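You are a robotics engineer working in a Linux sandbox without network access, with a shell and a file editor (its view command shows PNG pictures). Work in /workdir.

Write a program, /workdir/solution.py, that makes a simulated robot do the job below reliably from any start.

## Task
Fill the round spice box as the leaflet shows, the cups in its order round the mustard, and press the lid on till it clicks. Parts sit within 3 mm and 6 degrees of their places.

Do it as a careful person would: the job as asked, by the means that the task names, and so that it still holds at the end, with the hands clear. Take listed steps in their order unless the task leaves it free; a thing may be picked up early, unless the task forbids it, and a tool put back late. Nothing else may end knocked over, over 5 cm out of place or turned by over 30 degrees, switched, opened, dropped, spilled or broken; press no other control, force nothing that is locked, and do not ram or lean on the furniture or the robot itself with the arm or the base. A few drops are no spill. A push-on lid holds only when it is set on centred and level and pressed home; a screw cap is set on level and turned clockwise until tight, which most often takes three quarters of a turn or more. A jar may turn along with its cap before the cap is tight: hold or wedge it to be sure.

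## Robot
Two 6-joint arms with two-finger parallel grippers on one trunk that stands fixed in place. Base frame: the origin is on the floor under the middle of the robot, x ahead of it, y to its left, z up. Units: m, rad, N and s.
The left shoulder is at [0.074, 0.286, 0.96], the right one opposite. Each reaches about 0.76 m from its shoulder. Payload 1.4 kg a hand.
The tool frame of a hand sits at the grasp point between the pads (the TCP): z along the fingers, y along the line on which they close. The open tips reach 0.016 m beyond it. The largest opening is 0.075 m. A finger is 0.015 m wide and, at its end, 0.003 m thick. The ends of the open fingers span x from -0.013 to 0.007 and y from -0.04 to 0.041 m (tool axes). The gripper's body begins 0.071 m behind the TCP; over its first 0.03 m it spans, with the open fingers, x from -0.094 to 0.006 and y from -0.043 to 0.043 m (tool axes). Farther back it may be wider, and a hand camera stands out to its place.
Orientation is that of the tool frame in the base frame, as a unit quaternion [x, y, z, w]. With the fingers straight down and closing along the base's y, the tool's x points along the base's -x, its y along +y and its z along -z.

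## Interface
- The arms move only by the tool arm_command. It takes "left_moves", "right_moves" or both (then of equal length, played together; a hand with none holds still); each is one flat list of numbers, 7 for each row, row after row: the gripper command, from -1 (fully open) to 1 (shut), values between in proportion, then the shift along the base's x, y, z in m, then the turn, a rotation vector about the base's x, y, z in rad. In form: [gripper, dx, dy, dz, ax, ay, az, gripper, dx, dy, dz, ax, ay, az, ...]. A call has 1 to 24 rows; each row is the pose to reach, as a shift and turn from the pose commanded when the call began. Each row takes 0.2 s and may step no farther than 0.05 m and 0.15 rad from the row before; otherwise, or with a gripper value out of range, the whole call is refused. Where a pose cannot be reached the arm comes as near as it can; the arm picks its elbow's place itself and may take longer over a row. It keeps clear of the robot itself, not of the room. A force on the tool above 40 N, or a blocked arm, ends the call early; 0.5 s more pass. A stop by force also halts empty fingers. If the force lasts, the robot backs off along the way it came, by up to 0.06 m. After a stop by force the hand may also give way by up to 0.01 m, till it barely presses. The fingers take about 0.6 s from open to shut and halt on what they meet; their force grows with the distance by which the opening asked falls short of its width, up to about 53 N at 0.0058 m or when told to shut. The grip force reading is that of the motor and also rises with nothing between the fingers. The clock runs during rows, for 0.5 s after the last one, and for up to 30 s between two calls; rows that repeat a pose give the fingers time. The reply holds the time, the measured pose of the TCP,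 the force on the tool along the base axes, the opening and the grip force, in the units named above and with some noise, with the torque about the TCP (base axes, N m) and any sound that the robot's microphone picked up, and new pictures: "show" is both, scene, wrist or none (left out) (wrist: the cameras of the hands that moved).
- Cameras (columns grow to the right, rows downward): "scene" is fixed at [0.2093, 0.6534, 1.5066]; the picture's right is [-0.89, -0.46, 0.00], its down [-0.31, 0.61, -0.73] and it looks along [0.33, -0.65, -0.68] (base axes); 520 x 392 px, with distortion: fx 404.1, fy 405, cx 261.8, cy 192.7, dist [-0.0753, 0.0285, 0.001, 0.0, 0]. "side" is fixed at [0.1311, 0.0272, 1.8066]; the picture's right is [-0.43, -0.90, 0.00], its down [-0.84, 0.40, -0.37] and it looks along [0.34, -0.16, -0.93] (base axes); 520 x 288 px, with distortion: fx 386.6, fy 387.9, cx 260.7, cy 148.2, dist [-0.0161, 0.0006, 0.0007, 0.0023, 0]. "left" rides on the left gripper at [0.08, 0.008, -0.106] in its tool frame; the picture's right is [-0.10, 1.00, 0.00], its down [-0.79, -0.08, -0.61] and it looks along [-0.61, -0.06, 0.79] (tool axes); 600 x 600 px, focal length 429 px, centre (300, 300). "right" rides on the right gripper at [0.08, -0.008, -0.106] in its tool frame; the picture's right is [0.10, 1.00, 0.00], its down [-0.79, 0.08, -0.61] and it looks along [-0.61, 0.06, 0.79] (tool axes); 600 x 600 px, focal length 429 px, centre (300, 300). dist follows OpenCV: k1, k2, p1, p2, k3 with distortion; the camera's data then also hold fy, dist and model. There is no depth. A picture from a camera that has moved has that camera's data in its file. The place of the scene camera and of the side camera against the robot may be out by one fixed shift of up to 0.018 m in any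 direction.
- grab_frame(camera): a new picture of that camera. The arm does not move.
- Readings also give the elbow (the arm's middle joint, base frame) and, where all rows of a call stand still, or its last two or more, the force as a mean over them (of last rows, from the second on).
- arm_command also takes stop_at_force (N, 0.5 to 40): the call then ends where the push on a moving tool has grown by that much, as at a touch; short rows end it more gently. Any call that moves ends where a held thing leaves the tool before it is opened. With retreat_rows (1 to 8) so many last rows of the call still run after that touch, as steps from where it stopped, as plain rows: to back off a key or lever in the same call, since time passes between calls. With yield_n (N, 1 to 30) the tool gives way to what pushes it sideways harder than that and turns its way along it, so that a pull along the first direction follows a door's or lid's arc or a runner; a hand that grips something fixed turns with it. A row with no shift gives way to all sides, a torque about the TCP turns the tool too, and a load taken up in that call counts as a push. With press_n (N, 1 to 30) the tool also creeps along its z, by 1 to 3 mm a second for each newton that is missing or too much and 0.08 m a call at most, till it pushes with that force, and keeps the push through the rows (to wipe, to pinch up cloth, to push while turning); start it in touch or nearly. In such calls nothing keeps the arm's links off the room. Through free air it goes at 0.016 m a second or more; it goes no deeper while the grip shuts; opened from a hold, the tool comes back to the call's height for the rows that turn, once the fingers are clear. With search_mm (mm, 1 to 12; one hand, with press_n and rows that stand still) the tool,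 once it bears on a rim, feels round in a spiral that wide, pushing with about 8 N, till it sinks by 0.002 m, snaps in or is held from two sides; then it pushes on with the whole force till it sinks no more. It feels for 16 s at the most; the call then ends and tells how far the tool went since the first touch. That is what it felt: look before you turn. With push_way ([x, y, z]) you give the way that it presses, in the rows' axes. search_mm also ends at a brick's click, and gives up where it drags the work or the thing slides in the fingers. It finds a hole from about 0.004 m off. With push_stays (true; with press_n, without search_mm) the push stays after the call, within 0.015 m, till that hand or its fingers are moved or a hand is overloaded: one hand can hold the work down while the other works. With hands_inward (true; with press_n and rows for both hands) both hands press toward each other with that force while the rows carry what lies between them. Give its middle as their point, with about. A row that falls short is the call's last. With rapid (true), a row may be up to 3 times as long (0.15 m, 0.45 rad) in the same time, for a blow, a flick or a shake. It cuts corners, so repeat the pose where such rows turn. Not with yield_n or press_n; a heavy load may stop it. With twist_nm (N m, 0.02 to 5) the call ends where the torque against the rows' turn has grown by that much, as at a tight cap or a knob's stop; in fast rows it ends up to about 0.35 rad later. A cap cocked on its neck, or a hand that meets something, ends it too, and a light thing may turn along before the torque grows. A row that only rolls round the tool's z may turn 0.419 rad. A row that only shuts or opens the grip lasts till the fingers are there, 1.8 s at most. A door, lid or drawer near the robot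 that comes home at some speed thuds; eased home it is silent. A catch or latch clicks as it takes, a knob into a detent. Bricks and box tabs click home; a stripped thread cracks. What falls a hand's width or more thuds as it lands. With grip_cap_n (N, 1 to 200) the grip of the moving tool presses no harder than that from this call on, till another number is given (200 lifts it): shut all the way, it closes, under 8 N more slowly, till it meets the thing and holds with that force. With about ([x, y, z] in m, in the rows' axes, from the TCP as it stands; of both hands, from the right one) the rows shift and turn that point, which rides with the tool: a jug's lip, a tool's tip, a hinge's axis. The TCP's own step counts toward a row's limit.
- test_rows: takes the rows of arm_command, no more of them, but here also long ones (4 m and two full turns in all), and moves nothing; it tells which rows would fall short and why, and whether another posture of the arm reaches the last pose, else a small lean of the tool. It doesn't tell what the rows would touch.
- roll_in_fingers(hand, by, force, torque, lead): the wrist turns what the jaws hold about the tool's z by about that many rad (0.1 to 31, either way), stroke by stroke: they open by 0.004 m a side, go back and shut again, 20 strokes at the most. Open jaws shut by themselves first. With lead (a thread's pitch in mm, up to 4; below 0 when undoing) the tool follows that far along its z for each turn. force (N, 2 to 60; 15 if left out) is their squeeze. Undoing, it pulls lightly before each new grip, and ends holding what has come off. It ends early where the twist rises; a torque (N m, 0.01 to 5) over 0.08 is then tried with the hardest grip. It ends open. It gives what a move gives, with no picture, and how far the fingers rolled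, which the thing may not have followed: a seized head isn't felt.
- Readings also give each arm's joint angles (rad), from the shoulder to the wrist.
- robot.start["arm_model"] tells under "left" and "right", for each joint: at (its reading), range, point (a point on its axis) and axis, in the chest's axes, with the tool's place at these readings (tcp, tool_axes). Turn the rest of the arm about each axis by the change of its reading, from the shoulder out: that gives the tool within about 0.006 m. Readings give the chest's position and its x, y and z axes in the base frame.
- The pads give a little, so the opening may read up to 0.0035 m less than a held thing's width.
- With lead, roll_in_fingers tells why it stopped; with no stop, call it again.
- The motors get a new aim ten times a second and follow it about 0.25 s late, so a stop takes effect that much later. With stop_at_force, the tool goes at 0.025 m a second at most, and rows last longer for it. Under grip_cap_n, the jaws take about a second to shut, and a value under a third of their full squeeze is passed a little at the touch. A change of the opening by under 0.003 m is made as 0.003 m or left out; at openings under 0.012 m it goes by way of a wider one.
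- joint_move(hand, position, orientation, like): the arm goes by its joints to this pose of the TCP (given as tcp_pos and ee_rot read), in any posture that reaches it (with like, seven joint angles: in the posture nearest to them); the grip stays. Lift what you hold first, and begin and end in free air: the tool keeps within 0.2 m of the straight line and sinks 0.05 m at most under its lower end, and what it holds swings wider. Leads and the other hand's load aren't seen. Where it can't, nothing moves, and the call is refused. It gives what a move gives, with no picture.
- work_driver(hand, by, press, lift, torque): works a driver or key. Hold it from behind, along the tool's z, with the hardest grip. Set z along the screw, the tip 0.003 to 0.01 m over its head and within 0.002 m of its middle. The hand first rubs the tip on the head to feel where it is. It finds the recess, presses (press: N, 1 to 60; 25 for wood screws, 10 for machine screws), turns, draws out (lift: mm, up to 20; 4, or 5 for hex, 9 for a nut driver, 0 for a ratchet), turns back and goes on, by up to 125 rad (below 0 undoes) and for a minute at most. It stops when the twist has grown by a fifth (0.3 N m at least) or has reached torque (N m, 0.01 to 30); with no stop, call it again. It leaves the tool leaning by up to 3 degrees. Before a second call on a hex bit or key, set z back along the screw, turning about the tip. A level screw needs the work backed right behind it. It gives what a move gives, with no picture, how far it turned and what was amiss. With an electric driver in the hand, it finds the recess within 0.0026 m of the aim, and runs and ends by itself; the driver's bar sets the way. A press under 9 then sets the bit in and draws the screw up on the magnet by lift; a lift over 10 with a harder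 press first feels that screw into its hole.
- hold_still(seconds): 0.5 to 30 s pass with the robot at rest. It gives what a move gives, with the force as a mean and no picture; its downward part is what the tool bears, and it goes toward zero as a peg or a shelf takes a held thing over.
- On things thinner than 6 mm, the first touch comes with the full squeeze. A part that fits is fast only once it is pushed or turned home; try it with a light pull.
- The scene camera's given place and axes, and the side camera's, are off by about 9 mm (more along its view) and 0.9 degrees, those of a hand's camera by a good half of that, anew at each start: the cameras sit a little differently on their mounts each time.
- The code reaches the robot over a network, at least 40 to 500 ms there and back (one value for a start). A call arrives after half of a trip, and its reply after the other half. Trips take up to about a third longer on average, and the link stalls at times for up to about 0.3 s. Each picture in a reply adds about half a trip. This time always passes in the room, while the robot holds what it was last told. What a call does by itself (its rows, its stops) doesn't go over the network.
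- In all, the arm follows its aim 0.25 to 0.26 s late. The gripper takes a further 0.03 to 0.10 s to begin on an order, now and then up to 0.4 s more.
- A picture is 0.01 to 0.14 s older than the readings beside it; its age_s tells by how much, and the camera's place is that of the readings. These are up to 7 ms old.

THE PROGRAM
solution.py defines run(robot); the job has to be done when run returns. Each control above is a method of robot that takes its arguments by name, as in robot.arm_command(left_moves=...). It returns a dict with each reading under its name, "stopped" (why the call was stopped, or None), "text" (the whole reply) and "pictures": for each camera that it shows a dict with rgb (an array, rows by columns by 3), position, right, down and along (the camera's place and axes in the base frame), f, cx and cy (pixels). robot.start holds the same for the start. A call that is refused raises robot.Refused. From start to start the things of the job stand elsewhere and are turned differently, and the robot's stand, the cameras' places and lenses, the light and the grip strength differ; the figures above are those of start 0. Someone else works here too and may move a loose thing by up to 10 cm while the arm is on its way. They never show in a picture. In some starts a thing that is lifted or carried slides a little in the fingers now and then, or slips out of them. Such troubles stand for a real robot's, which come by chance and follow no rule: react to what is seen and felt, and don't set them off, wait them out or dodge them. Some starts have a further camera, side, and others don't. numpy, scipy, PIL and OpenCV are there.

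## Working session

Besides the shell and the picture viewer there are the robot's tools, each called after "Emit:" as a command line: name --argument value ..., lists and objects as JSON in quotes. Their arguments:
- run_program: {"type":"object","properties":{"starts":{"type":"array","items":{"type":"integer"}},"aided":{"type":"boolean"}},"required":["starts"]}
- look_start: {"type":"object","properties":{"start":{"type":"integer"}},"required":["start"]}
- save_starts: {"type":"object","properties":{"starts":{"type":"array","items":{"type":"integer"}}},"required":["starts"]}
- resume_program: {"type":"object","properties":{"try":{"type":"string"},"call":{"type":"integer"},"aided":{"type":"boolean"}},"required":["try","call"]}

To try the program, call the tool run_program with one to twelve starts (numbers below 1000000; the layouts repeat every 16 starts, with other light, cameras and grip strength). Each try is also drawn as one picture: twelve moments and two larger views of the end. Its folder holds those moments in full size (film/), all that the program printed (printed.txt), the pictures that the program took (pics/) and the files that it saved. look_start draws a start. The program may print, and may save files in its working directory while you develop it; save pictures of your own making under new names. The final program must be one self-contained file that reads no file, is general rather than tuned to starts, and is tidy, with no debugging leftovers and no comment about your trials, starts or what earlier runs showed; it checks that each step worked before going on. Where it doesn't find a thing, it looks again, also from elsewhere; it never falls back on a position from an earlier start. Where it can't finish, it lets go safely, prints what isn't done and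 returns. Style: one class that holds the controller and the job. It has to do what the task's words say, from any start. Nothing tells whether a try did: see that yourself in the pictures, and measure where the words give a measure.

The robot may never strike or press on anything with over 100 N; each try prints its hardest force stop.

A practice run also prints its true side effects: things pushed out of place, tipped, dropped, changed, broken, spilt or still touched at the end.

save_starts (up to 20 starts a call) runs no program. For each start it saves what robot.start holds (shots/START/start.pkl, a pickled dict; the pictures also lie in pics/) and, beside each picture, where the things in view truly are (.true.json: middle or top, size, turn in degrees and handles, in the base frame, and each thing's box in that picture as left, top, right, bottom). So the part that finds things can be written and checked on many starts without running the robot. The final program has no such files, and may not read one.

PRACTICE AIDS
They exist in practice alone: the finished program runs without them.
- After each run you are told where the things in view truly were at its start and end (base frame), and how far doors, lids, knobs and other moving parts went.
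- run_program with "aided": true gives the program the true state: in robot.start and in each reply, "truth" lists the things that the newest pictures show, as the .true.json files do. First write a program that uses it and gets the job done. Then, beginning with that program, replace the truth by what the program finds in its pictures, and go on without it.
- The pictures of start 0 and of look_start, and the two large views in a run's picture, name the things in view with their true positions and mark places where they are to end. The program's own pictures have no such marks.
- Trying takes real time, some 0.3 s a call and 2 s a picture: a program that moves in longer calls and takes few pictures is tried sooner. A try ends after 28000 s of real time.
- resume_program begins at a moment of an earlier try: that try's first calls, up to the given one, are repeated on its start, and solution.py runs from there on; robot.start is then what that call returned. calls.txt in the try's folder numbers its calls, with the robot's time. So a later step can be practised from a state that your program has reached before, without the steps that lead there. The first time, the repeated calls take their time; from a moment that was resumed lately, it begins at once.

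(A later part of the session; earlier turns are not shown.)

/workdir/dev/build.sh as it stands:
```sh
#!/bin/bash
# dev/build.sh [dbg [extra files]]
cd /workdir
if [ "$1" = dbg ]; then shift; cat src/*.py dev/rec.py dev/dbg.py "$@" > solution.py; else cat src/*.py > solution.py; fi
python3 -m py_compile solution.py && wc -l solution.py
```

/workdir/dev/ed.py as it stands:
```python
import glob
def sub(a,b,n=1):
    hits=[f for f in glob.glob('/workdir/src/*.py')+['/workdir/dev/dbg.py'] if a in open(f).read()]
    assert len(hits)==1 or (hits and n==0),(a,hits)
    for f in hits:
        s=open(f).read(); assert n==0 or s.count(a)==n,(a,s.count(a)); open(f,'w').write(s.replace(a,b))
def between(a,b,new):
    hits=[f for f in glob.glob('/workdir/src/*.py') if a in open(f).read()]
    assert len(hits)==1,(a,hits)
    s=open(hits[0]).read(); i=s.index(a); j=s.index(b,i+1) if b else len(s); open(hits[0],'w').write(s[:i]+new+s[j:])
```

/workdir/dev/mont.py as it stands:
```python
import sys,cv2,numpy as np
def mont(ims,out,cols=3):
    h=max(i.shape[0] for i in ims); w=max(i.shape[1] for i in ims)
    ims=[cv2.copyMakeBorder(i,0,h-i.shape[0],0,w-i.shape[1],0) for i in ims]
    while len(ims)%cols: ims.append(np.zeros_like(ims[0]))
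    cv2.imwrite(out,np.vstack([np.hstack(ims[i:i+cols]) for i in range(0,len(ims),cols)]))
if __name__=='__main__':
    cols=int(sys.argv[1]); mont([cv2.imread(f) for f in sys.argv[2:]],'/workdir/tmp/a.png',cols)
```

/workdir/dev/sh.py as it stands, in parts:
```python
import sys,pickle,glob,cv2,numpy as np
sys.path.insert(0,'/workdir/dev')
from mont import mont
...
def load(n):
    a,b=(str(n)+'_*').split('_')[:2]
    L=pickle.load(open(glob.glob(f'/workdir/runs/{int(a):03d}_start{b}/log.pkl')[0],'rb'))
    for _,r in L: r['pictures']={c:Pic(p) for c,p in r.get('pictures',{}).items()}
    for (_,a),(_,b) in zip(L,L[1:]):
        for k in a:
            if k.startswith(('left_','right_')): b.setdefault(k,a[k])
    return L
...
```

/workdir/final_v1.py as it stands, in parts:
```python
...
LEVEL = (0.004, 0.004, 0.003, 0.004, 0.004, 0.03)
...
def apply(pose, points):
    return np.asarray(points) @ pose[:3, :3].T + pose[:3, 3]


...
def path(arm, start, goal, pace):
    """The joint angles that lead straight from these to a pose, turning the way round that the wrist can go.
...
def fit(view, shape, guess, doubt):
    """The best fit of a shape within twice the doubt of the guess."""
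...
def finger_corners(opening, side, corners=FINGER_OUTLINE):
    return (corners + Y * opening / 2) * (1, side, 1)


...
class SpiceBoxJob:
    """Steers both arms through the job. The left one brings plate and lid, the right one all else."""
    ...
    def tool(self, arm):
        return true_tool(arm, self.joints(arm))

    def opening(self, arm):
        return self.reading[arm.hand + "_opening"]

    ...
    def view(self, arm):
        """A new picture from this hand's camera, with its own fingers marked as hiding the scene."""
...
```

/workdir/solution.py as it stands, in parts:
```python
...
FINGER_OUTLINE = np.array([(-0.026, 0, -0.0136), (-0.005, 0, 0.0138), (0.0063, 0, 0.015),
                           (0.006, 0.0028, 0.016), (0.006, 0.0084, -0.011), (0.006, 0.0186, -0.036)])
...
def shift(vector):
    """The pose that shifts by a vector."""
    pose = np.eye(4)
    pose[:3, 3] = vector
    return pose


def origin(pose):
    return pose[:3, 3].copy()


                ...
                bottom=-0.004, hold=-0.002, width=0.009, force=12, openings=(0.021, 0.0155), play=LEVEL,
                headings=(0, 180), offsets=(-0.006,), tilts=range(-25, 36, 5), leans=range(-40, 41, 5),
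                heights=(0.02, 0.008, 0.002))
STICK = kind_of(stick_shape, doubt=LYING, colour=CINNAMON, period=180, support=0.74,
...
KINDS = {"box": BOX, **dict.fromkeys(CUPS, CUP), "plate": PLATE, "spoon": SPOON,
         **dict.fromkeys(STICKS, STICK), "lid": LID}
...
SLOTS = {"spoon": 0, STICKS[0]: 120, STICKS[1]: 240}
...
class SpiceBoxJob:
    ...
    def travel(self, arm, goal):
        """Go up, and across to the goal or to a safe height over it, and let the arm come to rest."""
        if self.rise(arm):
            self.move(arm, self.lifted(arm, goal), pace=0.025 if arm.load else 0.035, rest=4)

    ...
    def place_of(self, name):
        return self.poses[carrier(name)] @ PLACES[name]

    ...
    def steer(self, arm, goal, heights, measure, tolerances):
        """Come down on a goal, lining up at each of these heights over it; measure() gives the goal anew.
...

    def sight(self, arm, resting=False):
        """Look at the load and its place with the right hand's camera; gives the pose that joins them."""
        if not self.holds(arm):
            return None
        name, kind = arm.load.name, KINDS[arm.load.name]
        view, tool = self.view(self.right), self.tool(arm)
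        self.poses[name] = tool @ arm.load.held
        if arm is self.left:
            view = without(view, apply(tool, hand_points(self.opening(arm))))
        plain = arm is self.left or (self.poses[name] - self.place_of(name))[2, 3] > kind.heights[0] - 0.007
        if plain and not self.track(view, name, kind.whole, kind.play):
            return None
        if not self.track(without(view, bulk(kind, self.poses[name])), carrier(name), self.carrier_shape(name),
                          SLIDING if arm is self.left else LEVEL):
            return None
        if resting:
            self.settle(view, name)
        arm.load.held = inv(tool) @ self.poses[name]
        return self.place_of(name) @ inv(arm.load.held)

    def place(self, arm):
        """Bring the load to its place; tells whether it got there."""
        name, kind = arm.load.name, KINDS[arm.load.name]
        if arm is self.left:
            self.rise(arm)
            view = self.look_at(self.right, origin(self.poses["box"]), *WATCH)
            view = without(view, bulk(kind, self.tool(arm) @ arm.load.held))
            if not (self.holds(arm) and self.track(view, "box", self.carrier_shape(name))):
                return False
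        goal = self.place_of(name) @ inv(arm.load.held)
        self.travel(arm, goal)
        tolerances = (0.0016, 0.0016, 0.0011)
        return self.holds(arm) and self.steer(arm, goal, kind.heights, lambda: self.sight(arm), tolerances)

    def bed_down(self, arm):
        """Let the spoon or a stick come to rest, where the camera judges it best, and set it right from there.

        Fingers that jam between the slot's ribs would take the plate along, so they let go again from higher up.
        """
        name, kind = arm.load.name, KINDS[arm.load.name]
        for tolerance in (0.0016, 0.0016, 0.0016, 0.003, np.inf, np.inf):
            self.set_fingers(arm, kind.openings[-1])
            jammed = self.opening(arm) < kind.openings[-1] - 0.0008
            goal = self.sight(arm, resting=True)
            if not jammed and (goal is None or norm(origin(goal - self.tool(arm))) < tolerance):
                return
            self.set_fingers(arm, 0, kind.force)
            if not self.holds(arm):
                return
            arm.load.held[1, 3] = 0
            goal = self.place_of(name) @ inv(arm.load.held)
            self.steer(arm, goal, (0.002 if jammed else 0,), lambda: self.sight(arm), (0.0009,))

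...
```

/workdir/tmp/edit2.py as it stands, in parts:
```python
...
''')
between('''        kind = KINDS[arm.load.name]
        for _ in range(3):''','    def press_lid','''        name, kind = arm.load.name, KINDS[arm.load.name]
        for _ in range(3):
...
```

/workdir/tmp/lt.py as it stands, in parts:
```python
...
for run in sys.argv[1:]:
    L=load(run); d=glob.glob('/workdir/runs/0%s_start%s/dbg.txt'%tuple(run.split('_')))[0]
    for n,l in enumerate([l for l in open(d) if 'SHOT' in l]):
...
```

View /workdir/tmp/a.png

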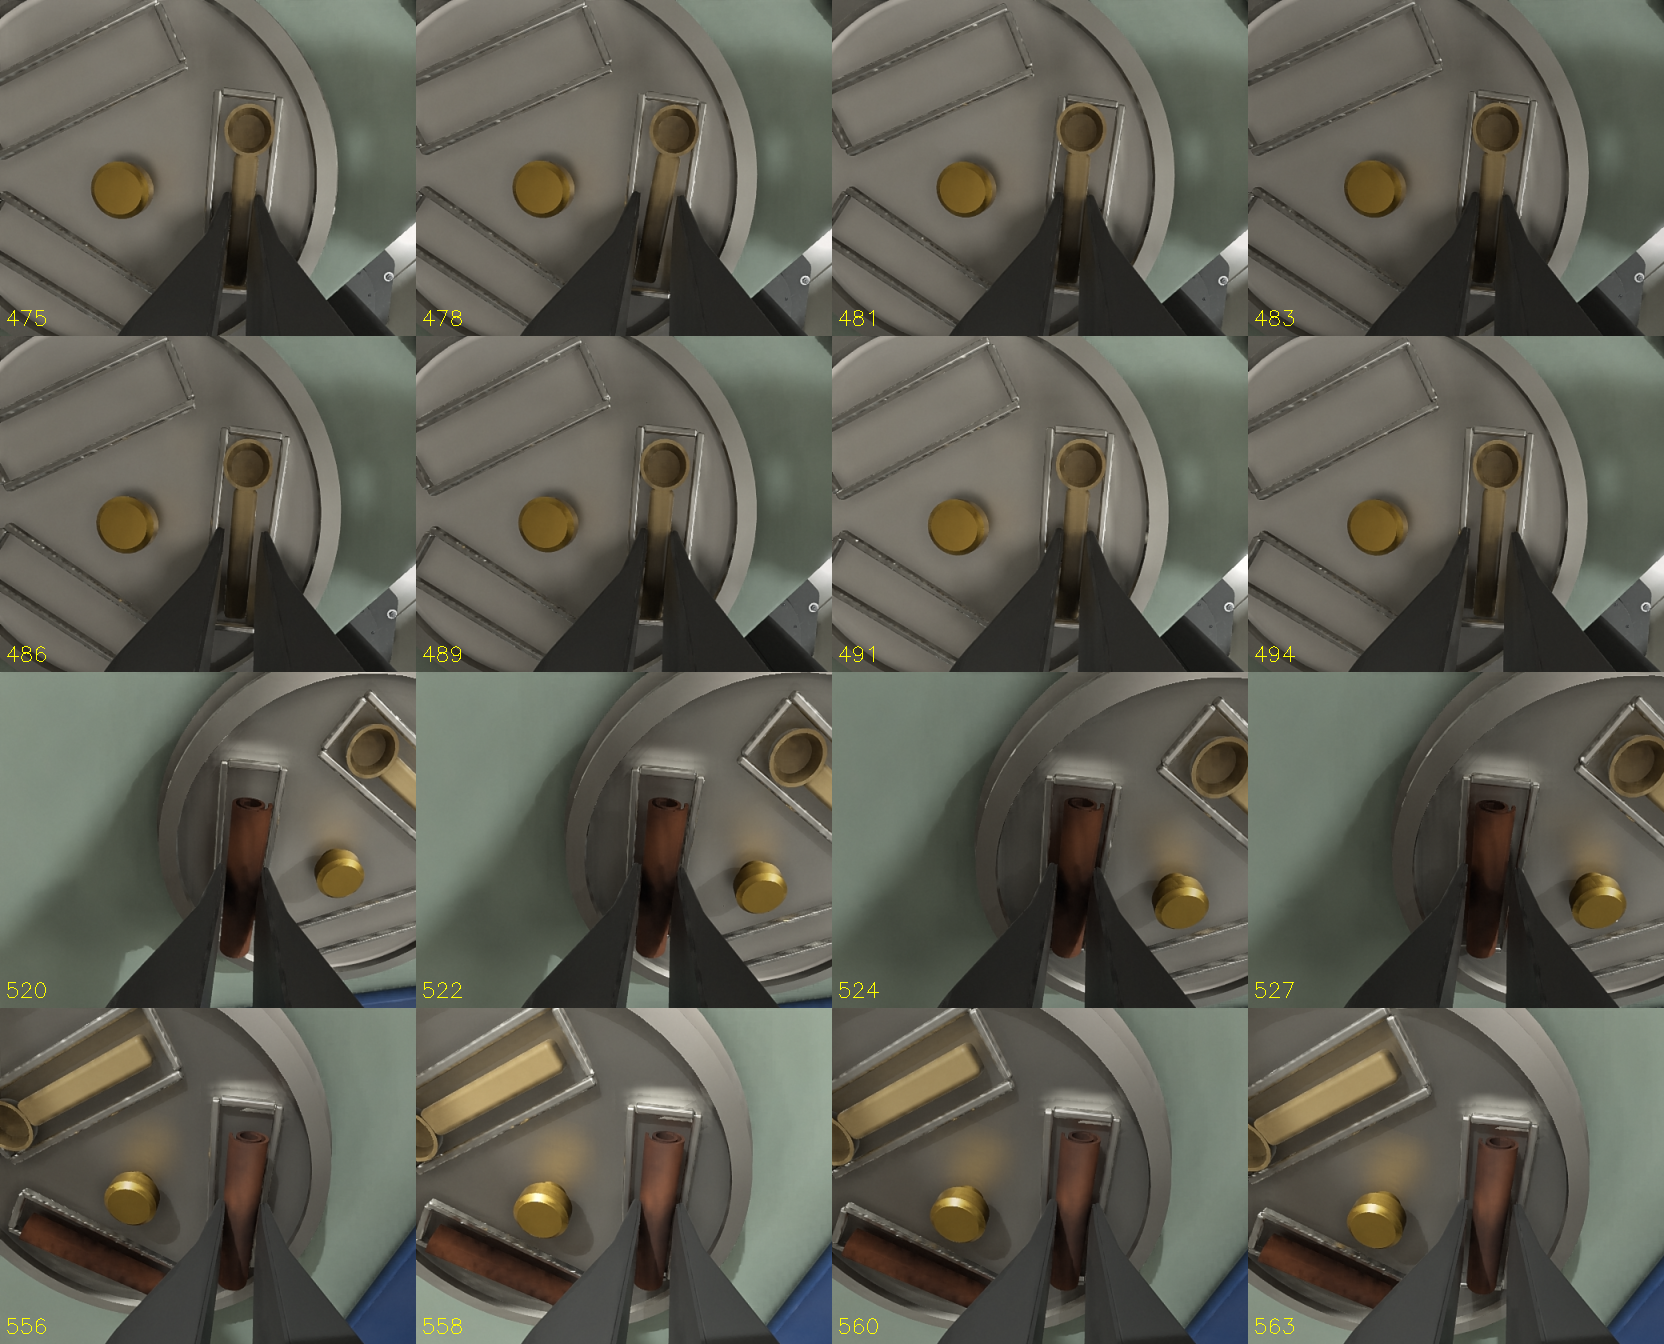

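```bash
cd /workdir; cat dev/sh.py | head -30; cat > tmp/tips.py <<'E'
import sys,glob,re,pickle,os; sys.path.insert(0,'/workdir'); sys.path.insert(0,'/workdir/dev')
from sh import load
from final_v1 import *
for d in sorted(glob.glob('/workdir/runs/04[58]_*')):
    key=os.path.basename(d)[1:].replace('start',''); L=load(key); T=open(d+'/dbg.txt').read().split('\n'); out=[]; name=None
    for l in T:
        if 'PICK' in l: name=l.split()[2]; ntry=l.split('try ')[1][0]
        if 'TOUCH' in l and ntry=='1':
            i=int(l.split()[0]); S=pickle.loads([r['state'] for _,r in L[:i] if 'state' in r][-1])
            j=SpiceBoxJob.__new__(SpiceBoxJob); vars(j).update(S); j.reading=L[i-1][1]
            j.robot=SimpleNamespace(grab_frame=lambda camera: L[i][1]); v=j.view(j.right)
            f=fit(v,plate_shape,j.poses['plate'],LEVEL); f=fit(v,plate_shape,f.pose,LEVEL)
            z=[apply(inv(f.pose)@j.tool(j.right),finger_corners(j.opening(j.right),s))[:,2].min()*1000 for s in (1,-1)]
            drop=re.search(r'held \[(\S+) (\S+) (\S+?)\]',l).groups()
            out.append('%s z%.1f op%.1f d%s'%(name[:2],min(z),j.opening(j.right)*1000,drop[2])+('' if f.support>.6 else '?'))
    print(key,' | '.join(out),flush=True)
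E
python3 tmp/tips.py 2>&1 | cut -c1-220
```

```text
import sys,pickle,glob,cv2,numpy as np
sys.path.insert(0,'/workdir/dev')
from mont import mont
class Pic(dict):
    def __getitem__(s,k):
        v=dict.__getitem__(s,k)
        return cv2.imdecode(np.frombuffer(v,np.uint8),1) if isinstance(v,bytes) else v
def load(n):
    a,b=(str(n)+'_*').split('_')[:2]
    L=pickle.load(open(glob.glob(f'/workdir/runs/{int(a):03d}_start{b}/log.pkl')[0],'rb'))
    for _,r in L: r['pictures']={c:Pic(p) for c,p in r.get('pictures',{}).items()}
    for (_,a),(_,b) in zip(L,L[1:]):
        for k in a:
            if k.startswith(('left_','right_')): b.setdefault(k,a[k])
    return L
if __name__=='__main__':
    L=load(sys.argv[1]); ims=[]
    for i in sys.argv[3:]:
        for c,p in L[int(i)][1]['pictures'].items():
            im=p['rgb'][:440,:,::-1].copy(); cv2.putText(im,f'{i} {L[int(i)][0]}',(5,im.shape[0]-10),0,0.6,(0,255,255),1); ims.append(im)
    mont(ims,'/workdir/tmp/a.png',int(sys.argv[2]))
45_312 sp z-1.9 op14.3 d-1.8
45_514 sp z-3.8 op12.7 d0.4 | sp z-2.5 op13.7 d-1.3 | sp z0.5 op15.6 d-3.0 | fi z0.7 op17.1 d-1.6 | se z1.4 op18.1 d-0.9 | se z1.6 op16.9 d-0.3
45_515 sp z-3.8 op13.0 d-1.4 | sp z-1.9 op13.9 d-2.0 | sp z-0.1 op15.4 d-1.8 | sp z-0.2 op15.1 d0.2 | fi z0.9 op17.4 d-3.2 | fi z3.1 op17.1 d-2.2 | fi z4.7 op17.1 d-1.7 | se z0.3 op17.1 d-1.3 | se z0.5 op17.1 d-0.2
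45_518 sp z-3.6 op12.7 d-1.9 | sp z-1.7 op14.3 d-1.9 | fi z-1.6 op17.3 d0.4 | se z-0.8 op17.5 d-0.6 | se z-0.7 op17.3 d-0.2 | se z-0.9 op17.3 d0.3
45_520 sp z-3.6 op12.9 d-1.1 | sp z-0.8 op14.3 d-2.9 | fi z1.6 op17.5 d-1.5 | se z1.5 op17.7 d-1.3
45_521 sp z-1.6 op14.0 d-0.4 | sp z0.2 op15.5 d-1.9 | sp z1.3 op15.5 d-1.0 | fi z-1.5 op17.6 d0.2 | se z-2.4 op17.6 d0.4
45_522 sp z-2.7 op13.3 d-0.7 | sp z-1.8 op14.1 d-0.8 | sp z1.3 op15.5 d-3.2 | sp z0.6 op15.9 d0.7 | fi z1.5 op17.0 d-1.7 | se z-2.3 op17.4 d2.2
45_523 sp z0.2 op15.2 d-1.7 | fi z1.5 op17.0 d-1.2 | fi z-1.6 op17.9 d2.9 | se z0.4 op17.3 d-1.4
45_524 sp z-3.3 op13.2 d-1.7 | sp z-1.9 op14.2 d-1.5 | sp z-0.4 op15.6 d-1.4 | fi z0.3 op17.2 d-0.2 | fi z0.3 op17.0 d-0.0 | se z-0.7 op17.4 d-0.1 | se z-0.8 op17.2 d0.2
45_525 sp z-1.5 op14.2 d-1.1 | sp z-0.7 op14.2 d-0.8 | sp z0.2 op15.5 d-1.0 | fi z0.4 op16.9 d-0.4 | fi z-1.6 op16.9 d2.0 | fi z-1.6 op17.1 d-0.0 | se z-1.4 op17.5 d-0.5 | se z-1.7 op17.3 d0.4
45_526 sp z-4.1 op13.4 d-1.4 | sp z-2.0 op15.4 d-2.0 | se z2.3 op17.3 d-3.0 | se z2.1 op17.3 d0.2
45_527 sp z-2.0 op15.1 d-0.8 | fi z0.3 op17.3 d-0.9 | se z0.8 op17.3 d-2.3 | se z1.8 op17.3 d-1.0 | se z0.1 op16.9 d1.7 | se z-1.7 op17.3 d1.7
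48_528 sp z-1.6 op14.2 d-1.7 | sp z1.4 op15.7 d-3.2 | fi z-0.1 op17.4 d-1.4 | se z-0.1 op17.1 d-0.6
48_529 sp z-4.0 op13.3 d0.5 | sp z-3.0 op13.7 d-0.9 | sp z-1.7 op14.1 d-1.4 | sp z0.4 op15.5 d-2.0 | fi z-2.7 op17.4 d-0.5 | fi z-2.5 op17.4 d-0.1 | se z1.0 op17.0 d-2.6
48_530 sp z-2.2 op13.9 d-1.9 | sp z0.0 op15.4 d-2.3 | fi z-1.9 op17.4 d0.6 | se z-0.7 op17.4 d0.7
48_531 sp z-3.6 op13.0 d-2.3 | sp z-1.5 op14.1 d-2.0 | sp z-1.0 op14.3 d-0.6 | sp z-0.0 op15.6 d-1.0 | fi z-0.7 op17.1 d-1.9 | se z-2.4 op14.5 d1.6 | se z0.8 op17.3 d-3.1 | se z0.1 op17.3 d0.5
48_532 sp z-4.5 op13.0 d-2.3 | sp z-2.3 op14.2 d-2.2 | sp z-2.5 op14.2 d-0.4 | sp z-1.8 op15.9 d-1.4 | fi z-0.1 op17.4 d-2.0 | se z-1.1 op17.4 d-1.3
48_533 sp z-3.9 op13.0 d-3.6 | sp z-3.0 op13.3 d-0.7 | sp z-0.4 op14.2 d-2.8 | sp z2.1 op15.7 d-2.4 | fi z0.1 op17.3 d-0.1 | se z-0.6 op17.3 d-1.0
48_534 sp z-3.7 op13.0 d-1.2 | sp z-1.4 op14.3 d-2.3 | sp z0.9 op15.6 d-2.3 | fi z0.7 op17.4 d-2.3 | fi z-0.7 op17.2 d1.6 | se z0.7 op18.0 d-2.2 | se z-1.2 op17.2 d1.9 | se z-0.0 op17.2 d-1.2
48_535 sp z-1.3 op14.3 d-1.3 | sp z-0.9 op14.3 d-0.4 | sp z1.2 op16.0 d-2.1 | fi z1.5 op17.4 d-2.2 | se z-1.3 op17.4 d-2.2 | se z-1.3 op17.4 d0.1
48_536 sp z-0.7 op14.3 d-1.8 | sp z0.9 op15.9 d-1.6 | fi z1.6 op17.5 d-2.0 | fi z2.6 op17.2 d-1.0 | se z2.5 op17.4 d-2.3
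48_537 sp z-1.1 op14.2 d-1.4 | sp z0.3 op15.5 d-1.4 | fi z-1.4 op17.2 d-1.5 | se z-1.5 op17.5 d0.4
48_538 sp z-4.5 op13.5 d-2.4 | sp z-2.0 op15.5 d-2.1 | sp z-2.7 op15.2 d0.7 | fi z2.1 op17.2 d-3.1 | se z-0.7 op17.2 d-1.6 | se z-0.2 op17.2 d-0.5
48_539 sp z-1.7 op14.4 d-1.2 | sp z0.9 op15.6 d-2.7 | fi z-1.0 op17.1 d1.2 | se z1.6 op18.0 d-1.9
```

```bash
cd /workdir; python3 - <<'E'
import sys; sys.path.insert(0,'/workdir/dev')
from ed import *
sub("""leans=range(-40, 41, 5),
                heights=(0.02, 0.008, 0.002))""","""leans=range(-40, 41, 5),
                heights=(0.02, 0.008, 0.001))""")
sub('''    def sight(self, arm, resting=False):
        """Look at the load and its place with the right hand's camera; gives the pose that joins them."""''','''    def goal_of(self, arm):
        """The hand's pose that has the load in its place; at a slot, the fingers have to open above the ribs."""
        goal = self.place_of(arm.load.name) @ inv(arm.load.held)
        if arm.load.name not in SLOTS:
            return goal
        depth = -apply(inv(self.poses["plate"]) @ goal, FINGER_OUTLINE)[:, 2].min()
        return shift(max(depth, 0) * Z) @ goal

    def sight(self, arm, resting=False):
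        """Look at the load and its place with the right hand's camera; gives the hand's goal anew."""''')
sub("        return self.place_of(name) @ inv(arm.load.held)\n","        return self.goal_of(arm)\n")
sub("""        goal = self.place_of(name) @ inv(arm.load.held)
        self.travel(arm, goal)""","""        goal = self.goal_of(arm)
        self.travel(arm, goal)""")
sub("""            goal = self.place_of(name) @ inv(arm.load.held)
            self.steer(arm, goal, (0.002""","""            self.steer(arm, self.goal_of(arm), (0.002""")
sub("norm(origin(goal - self.tool(arm))) < tolerance","norm(origin(goal - self.tool(arm))[:2]) < tolerance")
sub("""        name, kind = arm.load.name, KINDS[arm.load.name]
        for tolerance in""","""        kind = KINDS[arm.load.name]
        for tolerance in""")
E
dev/build.sh; diff final_v1.py solution.py; awk 'length>120' solution.py | wc -l; dev/build.sh dbg
```

```text
1329 solution.py
528c528
<                 heights=(0.02, 0.008, 0.002))
---
>                 heights=(0.02, 0.008, 0.001))
1064a1065,1072
>     def goal_of(self, arm):
>         """The hand's pose that has the load in its place; at a slot, the fingers have to open above the ribs."""
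>         goal = self.place_of(arm.load.name) @ inv(arm.load.held)
>         if arm.load.name not in SLOTS:
>             return goal
>         depth = -apply(inv(self.poses["plate"]) @ goal, FINGER_OUTLINE)[:, 2].min()
>         return shift(max(depth, 0) * Z) @ goal
> 
1066c1074
<         """Look at the load and its place with the right hand's camera; gives the pose that joins them."""
---
>         """Look at the load and its place with the right hand's camera; gives the hand's goal anew."""
1083c1091
<         return self.place_of(name) @ inv(arm.load.held)
---
>         return self.goal_of(arm)
1094c1102
<         goal = self.place_of(name) @ inv(arm.load.held)
---
>         goal = self.goal_of(arm)
1104c1112
<         name, kind = arm.load.name, KINDS[arm.load.name]
---
>         kind = KINDS[arm.load.name]
1109c1117
<             if not jammed and (goal is None or norm(origin(goal - self.tool(arm))) < tolerance):
---
>             if not jammed and (goal is None or norm(origin(goal - self.tool(arm))[:2]) < tolerance):
1115,1116c1123
<             goal = self.place_of(name) @ inv(arm.load.held)
<             self.steer(arm, goal, (0.002 if jammed else 0,), lambda: self.sight(arm), (0.0009,))
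---
>             self.steer(arm, self.goal_of(arm), (0.002 if jammed else 0,), lambda: self.sight(arm), (0.0009,))
0
1447 solution.py
```

Emit:
run_program --starts '[552,553,554,555,556,557,558,559,560,561]'

```text
start 552: the program ran to its end; ended at 1332 s after 579 calls; force stops 0; side effects: none; picture: runs/052_start552/film.png
truly, at the start (base frame, m): round spice box middle [0.548, -0.099, 0.764], turned -86.0 degrees; mustard cup middle [0.495, -0.366, 0.762], turned -90.0 degrees; turmeric cup middle [0.409, -0.267, 0.762], turned -90.0 degrees; chilli powder cup middle [0.494, -0.266, 0.762], turned -90.0 degrees; urad dal cup middle [0.579, -0.266, 0.762], turned -90.0 degrees; cumin cup middle [0.41, -0.467, 0.762], turned -90.0 degrees; fennel cup middle [0.495, -0.466, 0.762], turned -90.0 degrees; chana dal cup middle [0.41, -0.367, 0.762], turned -90.0 degrees; inner plate middle [0.441, 0.109, 0.755], turned -86.0 degrees; cinnamon stick middle [0.565, -0.341, 0.751], turned -90.0 degrees; cinnamon stick middle [0.565, -0.431, 0.751], turned -90.0 degrees; little spice spoon middle [0.625, -0.441, 0.754], turned -90.0 degrees; spice box lid middle [0.585, 0.252, 0.773], turned -86.0 degrees; blue tray middle [0.516, 0.183, 0.747], turned -86.0 degrees
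truly, at the end (base frame, m): round spice box middle [0.388, -0.097, 0.764], turned -91.0 degrees; mustard cup middle [0.387, -0.097, 0.762], turned -48.0 degrees; turmeric cup middle [0.429, -0.065, 0.762], turned -76.0 degrees; chilli powder cup middle [0.381, -0.046, 0.762], turned -7.0 degrees; urad dal cup middle [0.341, -0.078, 0.762], turned -109.0 degrees; cumin cup middle [0.348, -0.128, 0.762], turned -30.0 degrees; fennel cup middle [0.395, -0.147, 0.762], turned 17.0 degrees; chana dal cup middle [0.435, -0.116, 0.762], turned -119.0 degrees; inner plate middle [0.389, -0.096, 0.792], turned -53.0 degrees; cinnamon stick middle [0.383, -0.055, 0.792], turned 7.0 degrees; cinnamon stick middle [0.429, -0.112, 0.792], turned -113.0 degrees; little spice spoon middle [0.357, -0.121, 0.789], turned -53.0 degrees; spice box lid middle [0.388, -0.097, 0.803], turned -126.0 degrees; blue tray middle [0.516, 0.183, 0.747], turned -86.0 degrees; navy tray middle [0.52, -0.366, 0.747], turned -90.0 degrees

start 553: the program ran to its end; ended at 1260 s after 485 calls; force stops 0; side effects: none; picture: runs/052_start553/film.png
truly, at the start (base frame, m): round spice box middle [0.53, -0.041, 0.764], turned -91.0 degrees; mustard cup middle [0.494, -0.317, 0.762], turned -92.0 degrees; turmeric cup middle [0.412, -0.215, 0.762], turned -92.0 degrees; chilli powder cup middle [0.497, -0.217, 0.762], turned -92.0 degrees; urad dal cup middle [0.582, -0.219, 0.762], turned -92.0 degrees; cumin cup middle [0.406, -0.414, 0.762], turned -92.0 degrees; fennel cup middle [0.491, -0.417, 0.762], turned -92.0 degrees; chana dal cup middle [0.409, -0.314, 0.762], turned -92.0 degrees; inner plate middle [0.419, 0.174, 0.755], turned -92.0 degrees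; cinnamon stick middle [0.565, -0.294, 0.751], turned -92.0 degrees; cinnamon stick middle [0.562, -0.384, 0.751], turned -92.0 degrees; little spice spoon middle [0.622, -0.395, 0.754], turned -92.0 degrees; spice box lid middle [0.577, 0.301, 0.773], turned -92.0 degrees; blue tray middle [0.501, 0.239, 0.747], turned -92.0 degrees; dishcloth middle [0.556, -0.647, 0.759], its own corners [[0.514, -0.624, 0.741], [0.511, -0.703, 0.747], [0.653, -0.694, 0.742], [0.7, -0.572, 0.741]], 27% lying open; navy tray middle [0.519, -0.317, 0.747], turned -92.0 degrees
truly, at the end (base frame, m): round spice box middle [0.414, -0.037, 0.764], turned -92.0 degrees; mustard cup middle [0.414, -0.037, 0.762], turned -47.0 degrees; turmeric cup middle [0.449, -0.002, 0.762], turned -76.0 degrees; chilli powder cup middle [0.4, 0.012, 0.762], turned -9.0 degrees; urad dal cup middle [0.365, -0.024, 0.762], turned -114.0 degrees; cumin cup middle [0.378, -0.073, 0.762], turned -24.0 degrees; fennel cup middle [0.428, -0.085, 0.762], turned 14.0 degrees; chana dal cup middle [0.463, -0.05, 0.762], turned -113.0 degrees; inner plate middle [0.414, -0.037, 0.792], turned -46.0 degrees; cinnamon stick middle [0.403, 0.005, 0.792], turned 15.0 degrees; cinnamon stick middle [0.455, -0.048, 0.792], turned 74.0 degrees; little spice spoon middle [0.384, -0.067, 0.789], turned -46.0 degrees; spice box lid middle [0.414, -0.037, 0.803], turned -138.0 degrees; blue tray middle [0.501, 0.239, 0.747], turned -92.0 degrees; navy tray middle [0.519, -0.317, 0.747], turned -92.0 degrees; dishcloth middle [0.556, -0.647, 0.759], its own corners [[0.514, -0.624, 0.741], [0.511, -0.703, 0.747], [0.653, -0.694, 0.742], [0.7, -0.572, 0.741]], 27% lying open

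start 554: the program ran to its end; ended at 1113 s after 532 calls; force stops 0; side effects: none; picture: runs/052_start554/film.png
truly, at the start (base frame, m): round spice box middle [0.539, -0.007, 0.764], turned -101.0 degrees; mustard cup middle [0.49, -0.288, 0.762], turned -90.0 degrees; turmeric cup middle [0.404, -0.188, 0.762], turned -90.0 degrees; chilli powder cup middle [0.489, -0.188, 0.762], turned -90.0 degrees; urad dal cup middle [0.574, -0.187, 0.762], turned -90.0 degrees; cumin cup middle [0.405, -0.388, 0.762], turned -90.0 degrees; fennel cup middle [0.49, -0.388, 0.762], turned -90.0 degrees; chana dal cup middle [0.405, -0.288, 0.762], turned -90.0 degrees; inner plate middle [0.429, 0.243, 0.755], turned -88.0 degrees; cinnamon stick middle [0.56, -0.262, 0.751], turned -90.0 degrees; cinnamon stick middle [0.56, -0.352, 0.751], turned -90.0 degrees; little spice spoon middle [0.62, -0.362, 0.754], turned -90.0 degrees; spice box lid middle [0.579, 0.379, 0.773], turned -88.0 degrees; blue tray middle [0.507, 0.313, 0.747], turned -88.0 degrees; dishcloth middle [0.556, -0.597, 0.759], its own corners [[0.514, -0.574, 0.741], [0.511, -0.653, 0.747], [0.653, -0.644, 0.742], [0.7, -0.522, 0.741]], 27% lying open; navy tray middle [0.515, -0.287, 0.747], turned -90.0 degrees
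truly, at the end (base frame, m): round spice box middle [0.421, -0.002, 0.764], turned -99.0 degrees; mustard cup middle [0.421, -0.002, 0.762], turned -59.0 degrees; turmeric cup middle [0.455, 0.035, 0.762], turned -80.0 degrees; chilli powder cup middle [0.407, 0.046, 0.762], turned -12.0 degrees; urad dal cup middle [0.371, 0.01, 0.762], turned -103.0 degrees; cumin cup middle [0.386, -0.039, 0.762], turned -28.0 degrees; fennel cup middle [0.436, -0.049, 0.762], turned 11.0 degrees; chana dal cup middle [0.47, -0.013, 0.762], turned -126.0 degrees; inner plate middle [0.421, -0.002, 0.792], turned -44.0 degrees; cinnamon stick middle [0.409, 0.039, 0.792], turned -164.0 degrees; cinnamon stick middle [0.461, -0.012, 0.792], turned 76.0 degrees; little spice spoon middle [0.392, -0.034, 0.789], turned -44.0 degrees; spice box lid middle [0.421, -0.002, 0.803], turned -142.0 degrees; blue tray middle [0.507, 0.313, 0.747], turned -88.0 degrees; navy tray middle [0.515, -0.287, 0.747], turned -90.0 degrees; dishcloth middle [0.556, -0.597, 0.759], its own corners [[0.514, -0.574, 0.741], [0.511, -0.653, 0.747], [0.653, -0.644, 0.742], [0.7, -0.522, 0.741]], 27% lying open

start 555: the program ran to its end; ended at 1299 s after 566 calls; force stops 0; side effects: none; picture: runs/052_start555/film.png
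truly, at the start (base frame, m): round spice box middle [0.53, 0.049, 0.764], turned -77.0 degrees; mustard cup middle [0.495, -0.23, 0.762], turned -90.0 degrees; turmeric cup middle [0.41, -0.13, 0.762], turned -90.0 degrees; chilli powder cup middle [0.495, -0.13, 0.762], turned -90.0 degrees; urad dal cup middle [0.58, -0.13, 0.762], turned -90.0 degrees; cumin cup middle [0.41, -0.33, 0.762], turned -90.0 degrees; fennel cup middle [0.495, -0.33, 0.762], turned -90.0 degrees; chana dal cup middle [0.41, -0.23, 0.762], turned -90.0 degrees; inner plate middle [0.419, 0.278, 0.755], turned -91.0 degrees; cinnamon stick middle [0.565, -0.205, 0.751], turned -90.0 degrees; cinnamon stick middle [0.565, -0.295, 0.751], turned -90.0 degrees; little spice spoon middle [0.625, -0.305, 0.754], turned -90.0 degrees; spice box lid middle [0.575, 0.407, 0.773], turned -91.0 degrees; blue tray middle [0.5, 0.344, 0.747], turned -91.0 degrees; dishcloth middle [0.556, -0.547, 0.759], its own corners [[0.514, -0.524, 0.741], [0.511, -0.603, 0.747], [0.653, -0.594, 0.742], [0.7, -0.472, 0.741]], 27% lying open; navy tray middle [0.52, -0.23, 0.747], turned -90.0 degrees
truly, at the end (base frame, m): round spice box middle [0.397, 0.051, 0.764], turned -77.0 degrees; mustard cup middle [0.396, 0.052, 0.762], turned -52.0 degrees; turmeric cup middle [0.426, 0.092, 0.762], turned -74.0 degrees; chilli powder cup middle [0.377, 0.099, 0.762], turned -7.0 degrees; urad dal cup middle [0.348, 0.057, 0.762], turned -112.0 degrees; cumin cup middle [0.366, 0.011, 0.762], turned -45.0 degrees; fennel cup middle [0.418, 0.006, 0.762], turned 8.0 degrees; chana dal cup middle [0.446, 0.045, 0.762], turned -112.0 degrees; inner plate middle [0.398, 0.052, 0.792], turned -37.0 degrees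; cinnamon stick middle [0.381, 0.091, 0.792], turned -156.0 degrees; cinnamon stick middle [0.44, 0.048, 0.792], turned -97.0 degrees; little spice spoon middle [0.373, 0.019, 0.789], turned -38.0 degrees; spice box lid middle [0.397, 0.051, 0.803], turned -137.0 degrees; blue tray middle [0.5, 0.344, 0.747], turned -91.0 degrees; navy tray middle [0.52, -0.23, 0.747], turned -90.0 degrees; dishcloth middle [0.556, -0.547, 0.759], its own corners [[0.514, -0.524, 0.741], [0.511, -0.603, 0.747], [0.653, -0.594, 0.742], [0.7, -0.472, 0.741]], 27% lying open

start 556: the program ran to its end; ended at 1145 s after 553 calls; force stops 0; side effects: none; picture: runs/052_start556/film.png
truly, at the start (base frame, m): round spice box middle [0.542, 0.007, 0.764], turned -59.0 degrees; mustard cup middle [0.492, -0.301, 0.762], turned -87.0 degrees; turmeric cup middle [0.401, -0.206, 0.762], turned -87.0 degrees; chilli powder cup middle [0.486, -0.201, 0.762], turned -87.0 degrees; urad dal cup middle [0.571, -0.196, 0.762], turned -87.0 degrees; cumin cup middle [0.413, -0.405, 0.762], turned -87.0 degrees; fennel cup middle [0.497, -0.401, 0.762], turned -87.0 degrees; chana dal cup middle [0.407, -0.306, 0.762], turned -87.0 degrees; inner plate middle [0.427, 0.249, 0.755], turned -93.0 degrees; cinnamon stick middle [0.56, -0.272, 0.751], turned -87.0 degrees; cinnamon stick middle [0.565, -0.362, 0.751], turned -87.0 degrees; little spice spoon middle [0.626, -0.368, 0.754], turned -87.0 degrees; spice box lid middle [0.589, 0.371, 0.773], turned -93.0 degrees; dishcloth middle [0.556, -0.597, 0.759], its own corners [[0.514, -0.574, 0.741], [0.511, -0.653, 0.747], [0.653, -0.644, 0.742], [0.7, -0.522, 0.741]], 27% lying open; navy tray middle [0.517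, -0.299, 0.747], turned -87.0 degrees; blue tray middle [0.511, 0.312, 0.747], turned -93.0 degrees
truly, at the end (base frame, m): round spice box middle [0.424, 0.014, 0.764], turned -60.0 degrees; mustard cup middle [0.425, 0.014, 0.762], turned -45.0 degrees; turmeric cup middle [0.458, 0.051, 0.762], turned -69.0 degrees; chilli powder cup middle [0.409, 0.061, 0.762], turned -9.0 degrees; urad dal cup middle [0.375, 0.024, 0.762], turned -105.0 degrees; cumin cup middle [0.391, -0.024, 0.762], turned -23.0 degrees; fennel cup middle [0.439, -0.034, 0.762], turned 21.0 degrees; chana dal cup middle [0.474, 0.003, 0.762], turned -113.0 degrees; inner plate middle [0.425, 0.014, 0.792], turned -43.0 degrees; cinnamon stick middle [0.414, 0.054, 0.792], turned -163.0 degrees; cinnamon stick middle [0.465, 0.006, 0.792], turned 78.0 degrees; little spice spoon middle [0.397, -0.017, 0.789], turned -45.0 degrees; spice box lid middle [0.424, 0.014, 0.803], turned -146.0 degrees; blue tray middle [0.511, 0.312, 0.747], turned -93.0 degrees; navy tray middle [0.517, -0.299, 0.747], turned -87.0 degrees; dishcloth middle [0.556, -0.597, 0.759], its own corners [[0.514, -0.574, 0.741], [0.511, -0.653, 0.747], [0.653, -0.644, 0.742], [0.7, -0.522, 0.741]], 27% lying open

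start 557: the program ran to its end; ended at 1269 s after 548 calls; force stops 0; side effects: none; picture: runs/052_start557/film.png
truly, at the start (base frame, m): round spice box middle [0.529, 0.054, 0.764], turned -72.0 degrees; mustard cup middle [0.494, -0.243, 0.762], turned -87.0 degrees; turmeric cup middle [0.405, -0.147, 0.762], turned -87.0 degrees; chilli powder cup middle [0.49, -0.143, 0.762], turned -87.0 degrees; urad dal cup middle [0.575, -0.14, 0.762], turned -87.0 degrees; cumin cup middle [0.414, -0.347, 0.762], turned -87.0 degrees; fennel cup middle [0.499, -0.343, 0.762], turned -87.0 degrees; chana dal cup middle [0.409, -0.247, 0.762], turned -87.0 degrees; inner plate middle [0.443, 0.289, 0.755], turned -89.0 degrees; cinnamon stick middle [0.563, -0.215, 0.751], turned -87.0 degrees; cinnamon stick middle [0.567, -0.305, 0.751], turned -87.0 degrees; little spice spoon middle [0.628, -0.312, 0.754], turned -87.0 degrees; spice box lid middle [0.594, 0.425, 0.773], turned -89.0 degrees; dishcloth middle [0.556, -0.547, 0.759], its own corners [[0.514, -0.524, 0.741], [0.511, -0.603, 0.747], [0.653, -0.594, 0.742], [0.7, -0.472, 0.741]], 27% lying open; blue tray middle [0.521, 0.359, 0.747], turned -89.0 degrees; navy tray middle [0.519, -0.242, 0.747], turned -87.0 degrees
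truly, at the end (base frame, m): round spice box middle [0.426, 0.056, 0.764], turned -76.0 degrees; mustard cup middle [0.426, 0.057, 0.762], turned -49.0 degrees; turmeric cup middle [0.459, 0.096, 0.762], turned -80.0 degrees; chilli powder cup middle [0.408, 0.103, 0.762], turned -13.0 degrees; urad dal cup middle [0.376, 0.063, 0.762], turned -108.0 degrees; cumin cup middle [0.394, 0.018, 0.762], turned -28.0 degrees; fennel cup middle [0.444, 0.009, 0.762], turned 9.0 degrees; chana dal cup middle [0.476, 0.048, 0.762], turned -126.0 degrees; inner plate middle [0.427, 0.056, 0.792], turned -39.0 degrees; cinnamon stick middle [0.413, 0.094, 0.792], turned -160.0 degrees; cinnamon stick middle [0.468, 0.05, 0.792], turned 81.0 degrees; little spice spoon middle [0.401, 0.024, 0.789], turned -40.0 degrees; spice box lid middle [0.426, 0.056, 0.803], turned -135.0 degrees; blue tray middle [0.521, 0.359, 0.747], turned -89.0 degrees; navy tray middle [0.519, -0.242, 0.747], turned -87.0 degrees; dishcloth middle [0.556, -0.547, 0.759], its own corners [[0.514, -0.524, 0.741], [0.511, -0.603, 0.747], [0.653, -0.594, 0.742], [0.7, -0.472, 0.741]], 27% lying open

start 558: the program ran to its end; ended at 1241 s after 571 calls; force stops 0; side effects: none; picture: runs/052_start558/film.png
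truly, at the start (base frame, m): round spice box middle [0.522, 0.093, 0.764], turned -90.0 degrees; mustard cup middle [0.495, -0.18, 0.762], turned -90.0 degrees; turmeric cup middle [0.41, -0.08, 0.762], turned -90.0 degrees; chilli powder cup middle [0.495, -0.08, 0.762], turned -90.0 degrees; urad dal cup middle [0.58, -0.08, 0.762], turned -90.0 degrees; cumin cup middle [0.41, -0.28, 0.762], turned -90.0 degrees; fennel cup middle [0.495, -0.28, 0.762], turned -90.0 degrees; chana dal cup middle [0.41, -0.18, 0.762], turned -90.0 degrees; inner plate middle [0.422, 0.311, 0.755], turned -92.0 degrees; cinnamon stick middle [0.565, -0.155, 0.751], turned -90.0 degrees; cinnamon stick middle [0.565, -0.245, 0.751], turned -90.0 degrees; little spice spoon middle [0.625, -0.255, 0.754], turned -90.0 degrees; spice box lid middle [0.581, 0.437, 0.773], turned -92.0 degrees; dishcloth middle [0.556, -0.497, 0.759], its own corners [[0.514, -0.474, 0.741], [0.511, -0.553, 0.747], [0.653, -0.544, 0.742], [0.7, -0.422, 0.741]], 27% lying open; blue tray middle [0.505, 0.376, 0.747], turned -92.0 degrees; navy tray middle [0.52, -0.18, 0.747], turned -90.0 degrees
truly, at the end (base frame, m): round spice box middle [0.435, 0.089, 0.764], turned -90.0 degrees; mustard cup middle [0.435, 0.09, 0.762], turned -54.0 degrees; turmeric cup middle [0.461, 0.132, 0.762], turned -75.0 degrees; chilli powder cup middle [0.409, 0.134, 0.762], turned -17.0 degrees; urad dal cup middle [0.384, 0.091, 0.762], turned -106.0 degrees; cumin cup middle [0.408, 0.046, 0.762], turned -39.0 degrees; fennel cup middle [0.459, 0.044, 0.762], turned 16.0 degrees; chana dal cup middle [0.485, 0.088, 0.762], turned -120.0 degrees; inner plate middle [0.435, 0.09, 0.792], turned -32.0 degrees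; cinnamon stick middle [0.416, 0.128, 0.792], turned -152.0 degrees; cinnamon stick middle [0.477, 0.091, 0.792], turned -92.0 degrees; little spice spoon middle [0.412, 0.055, 0.789], turned -33.0 degrees; spice box lid middle [0.435, 0.089, 0.803], turned -133.0 degrees; blue tray middle [0.505, 0.376, 0.747], turned -92.0 degrees; navy tray middle [0.52, -0.18, 0.747], turned -90.0 degrees; dishcloth middle [0.556, -0.497, 0.759], its own corners [[0.514, -0.474, 0.741], [0.511, -0.553, 0.747], [0.653, -0.544, 0.742], [0.7, -0.422, 0.741]], 27% lying open

start 559: the program ran to its end; ended at 1086 s after 529 calls; force stops 0; side effects: none; picture: runs/052_start559/film.png
truly, at the start (base frame, m): round spice box middle [0.55, 0.007, 0.764], turned -91.0 degrees; mustard cup middle [0.489, -0.269, 0.762], turned -92.0 degrees; turmeric cup middle [0.408, -0.166, 0.762], turned -92.0 degrees; chilli powder cup middle [0.493, -0.17, 0.762], turned -92.0 degrees; urad dal cup middle [0.578, -0.173, 0.762], turned -92.0 degrees; cumin cup middle [0.4, -0.366, 0.762], turned -92.0 degrees; fennel cup middle [0.485, -0.369, 0.762], turned -92.0 degrees; chana dal cup middle [0.404, -0.266, 0.762], turned -92.0 degrees; inner plate middle [0.429, 0.25, 0.755], turned -95.0 degrees; cinnamon stick middle [0.56, -0.247, 0.751], turned -92.0 degrees; cinnamon stick middle [0.557, -0.337, 0.751], turned -92.0 degrees; little spice spoon middle [0.616, -0.349, 0.754], turned -92.0 degrees; spice box lid middle [0.593, 0.369, 0.773], turned -95.0 degrees; blue tray middle [0.514, 0.312, 0.747], turned -95.0 degrees; dishcloth middle [0.556, -0.597, 0.759], its own corners [[0.514, -0.574, 0.741], [0.511, -0.653, 0.747], [0.653, -0.644, 0.742],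 [0.7, -0.522, 0.741]], 27% lying open; navy tray middle [0.514, -0.27, 0.747], turned -92.0 degrees
truly, at the end (base frame, m): round spice box middle [0.417, 0.012, 0.764], turned -93.0 degrees; mustard cup middle [0.417, 0.012, 0.762], turned -67.0 degrees; turmeric cup middle [0.451, 0.049, 0.762], turned -72.0 degrees; chilli powder cup middle [0.401, 0.061, 0.762], turned -12.0 degrees; urad dal cup middle [0.367, 0.022, 0.762], turned -111.0 degrees; cumin cup middle [0.384, -0.025, 0.762], turned -28.0 degrees; fennel cup middle [0.432, -0.035, 0.762], turned 17.0 degrees; chana dal cup middle [0.467, 0.002, 0.762], turned -126.0 degrees; inner plate middle [0.418, 0.012, 0.792], turned -43.0 degrees; cinnamon stick middle [0.405, 0.053, 0.792], turned -163.0 degrees; cinnamon stick middle [0.458, 0.004, 0.792], turned 76.0 degrees; little spice spoon middle [0.388, -0.019, 0.789], turned -45.0 degrees; spice box lid middle [0.417, 0.012, 0.803], turned -148.0 degrees; blue tray middle [0.514, 0.312, 0.747], turned -95.0 degrees; navy tray middle [0.514, -0.27, 0.747], turned -92.0 degrees; dishcloth middle [0.556, -0.597, 0.759], its own corners [[0.514, -0.574, 0.741], [0.511, -0.653, 0.747], [0.653, -0.644, 0.742], [0.7, -0.522, 0.741]], 27% lying open

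start 560: the program ran to its end; ended at 1192 s after 541 calls; force stops 0; side effects: none; picture: runs/052_start560/film.png
truly, at the start (base frame, m): round spice box middle [0.57, -0.033, 0.764], turned -90.0 degrees; mustard cup middle [0.492, -0.33, 0.762], turned -91.0 degrees; turmeric cup middle [0.408, -0.229, 0.762], turned -91.0 degrees; chilli powder cup middle [0.493, -0.23, 0.762], turned -91.0 degrees; urad dal cup middle [0.578, -0.231, 0.762], turned -91.0 degrees; cumin cup middle [0.406, -0.429, 0.762], turned -91.0 degrees; fennel cup middle [0.491, -0.43, 0.762], turned -91.0 degrees; chana dal cup middle [0.407, -0.329, 0.762], turned -91.0 degrees; inner plate middle [0.441, 0.182, 0.755], turned -88.0 degrees; cinnamon stick middle [0.563, -0.306, 0.751], turned -91.0 degrees; cinnamon stick middle [0.562, -0.396, 0.751], turned -91.0 degrees; little spice spoon middle [0.622, -0.407, 0.754], turned -91.0 degrees; spice box lid middle [0.589, 0.321, 0.773], turned -88.0 degrees; blue tray middle [0.518, 0.254, 0.747], turned -88.0 degrees; navy tray middle [0.517, -0.33, 0.747], turned -91.0 degrees; dishcloth middle [0.556, -0.647, 0.759], its own corners [[0.514, -0.624, 0.741], [0.511, -0.703, 0.747], [0.653, -0.694, 0.742], [0.7, -0.572, 0.741]], 27% lying open
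truly, at the end (base frame, m): round spice box middle [0.435, -0.041, 0.764], turned -90.0 degrees; mustard cup middle [0.436, -0.042, 0.762], turned -54.0 degrees; turmeric cup middle [0.469, -0.004, 0.762], turned -72.0 degrees; chilli powder cup middle [0.419, 0.008, 0.762], turned -6.0 degrees; urad dal cup middle [0.385, -0.031, 0.762], turned -105.0 degrees; cumin cup middle [0.402, -0.079, 0.762], turned -22.0 degrees; fennel cup middle [0.451, -0.089, 0.762], turned 18.0 degrees; chana dal cup middle [0.484, -0.051, 0.762], turned -105.0 degrees; inner plate middle [0.435, -0.042, 0.792], turned -43.0 degrees; cinnamon stick middle [0.422, -0.001, 0.792], turned -163.0 degrees; cinnamon stick middle [0.474, -0.051, 0.792], turned 77.0 degrees; little spice spoon middle [0.407, -0.071, 0.789], turned -45.0 degrees; spice box lid middle [0.435, -0.041, 0.803], turned -130.0 degrees; blue tray middle [0.518, 0.254, 0.747], turned -88.0 degrees; navy tray middle [0.517, -0.33, 0.747], turned -91.0 degrees; dishcloth middle [0.556, -0.647, 0.759], its own corners [[0.514, -0.624, 0.741], [0.511, -0.703, 0.747], [0.653, -0.694, 0.742], [0.7, -0.572, 0.741]], 27% lying open

start 561: the program ran to its end; ended at 1260 s after 603 calls; force stops 0; side effects: none; picture: runs/052_start561/film.png
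truly, at the start (base frame, m): round spice box middle [0.559, 0.05, 0.764], turned -75.0 degrees; mustard cup middle [0.492, -0.255, 0.762], turned -89.0 degrees; turmeric cup middle [0.405, -0.157, 0.762], turned -89.0 degrees; chilli powder cup middle [0.49, -0.155, 0.762], turned -89.0 degrees; urad dal cup middle [0.575, -0.154, 0.762], turned -89.0 degrees; cumin cup middle [0.409, -0.357, 0.762], turned -89.0 degrees; fennel cup middle [0.494, -0.355, 0.762], turned -89.0 degrees; chana dal cup middle [0.407, -0.257, 0.762], turned -89.0 degrees; inner plate middle [0.437, 0.273, 0.755], turned -86.0 degrees; cinnamon stick middle [0.562, -0.229, 0.751], turned -89.0 degrees; cinnamon stick middle [0.563, -0.319, 0.751], turned -89.0 degrees; little spice spoon middle [0.624, -0.328, 0.754], turned -89.0 degrees; spice box lid middle [0.582, 0.414, 0.773], turned -86.0 degrees; blue tray middle [0.512, 0.346, 0.747], turned -86.0 degrees; dishcloth middle [0.556, -0.547, 0.759], its own corners [[0.514, -0.524, 0.741], [0.511, -0.603, 0.747], [0.653, -0.594, 0.742], [0.7, -0.472, 0.741]], 27% lying open; navy tray middle [0.517, -0.255, 0.747], turned -89.0 degrees
truly, at the end (base frame, m): round spice box middle [0.444, 0.036, 0.764], turned -79.0 degrees; mustard cup middle [0.445, 0.036, 0.762], turned -105.0 degrees; turmeric cup middle [0.475, 0.075, 0.762], turned -79.0 degrees; chilli powder cup middle [0.426, 0.083, 0.762], turned -8.0 degrees; urad dal cup middle [0.395, 0.043, 0.762], turned -106.0 degrees; cumin cup middle [0.413, -0.004, 0.762], turned -23.0 degrees; fennel cup middle [0.463, -0.01, 0.762], turned 15.0 degrees; chana dal cup middle [0.494, 0.03, 0.762], turned -122.0 degrees; inner plate middle [0.445, 0.036, 0.792], turned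 -41.0 degrees; cinnamon stick middle [0.432, 0.076, 0.792], turned -161.0 degrees; cinnamon stick middle [0.486, 0.03, 0.792], turned 79.0 degrees; little spice spoon middle [0.419, 0.005, 0.789], turned -40.0 degrees; spice box lid middle [0.444, 0.036, 0.803], turned -137.0 degrees; blue tray middle [0.512, 0.346, 0.747], turned -86.0 degrees; navy tray middle [0.517, -0.255, 0.747], turned -89.0 degrees; dishcloth middle [0.556, -0.547, 0.759], its own corners [[0.514, -0.524, 0.741], [0.511, -0.603, 0.747], [0.653, -0.594, 0.742], [0.7, -0.472, 0.741]], 27% lying open
```

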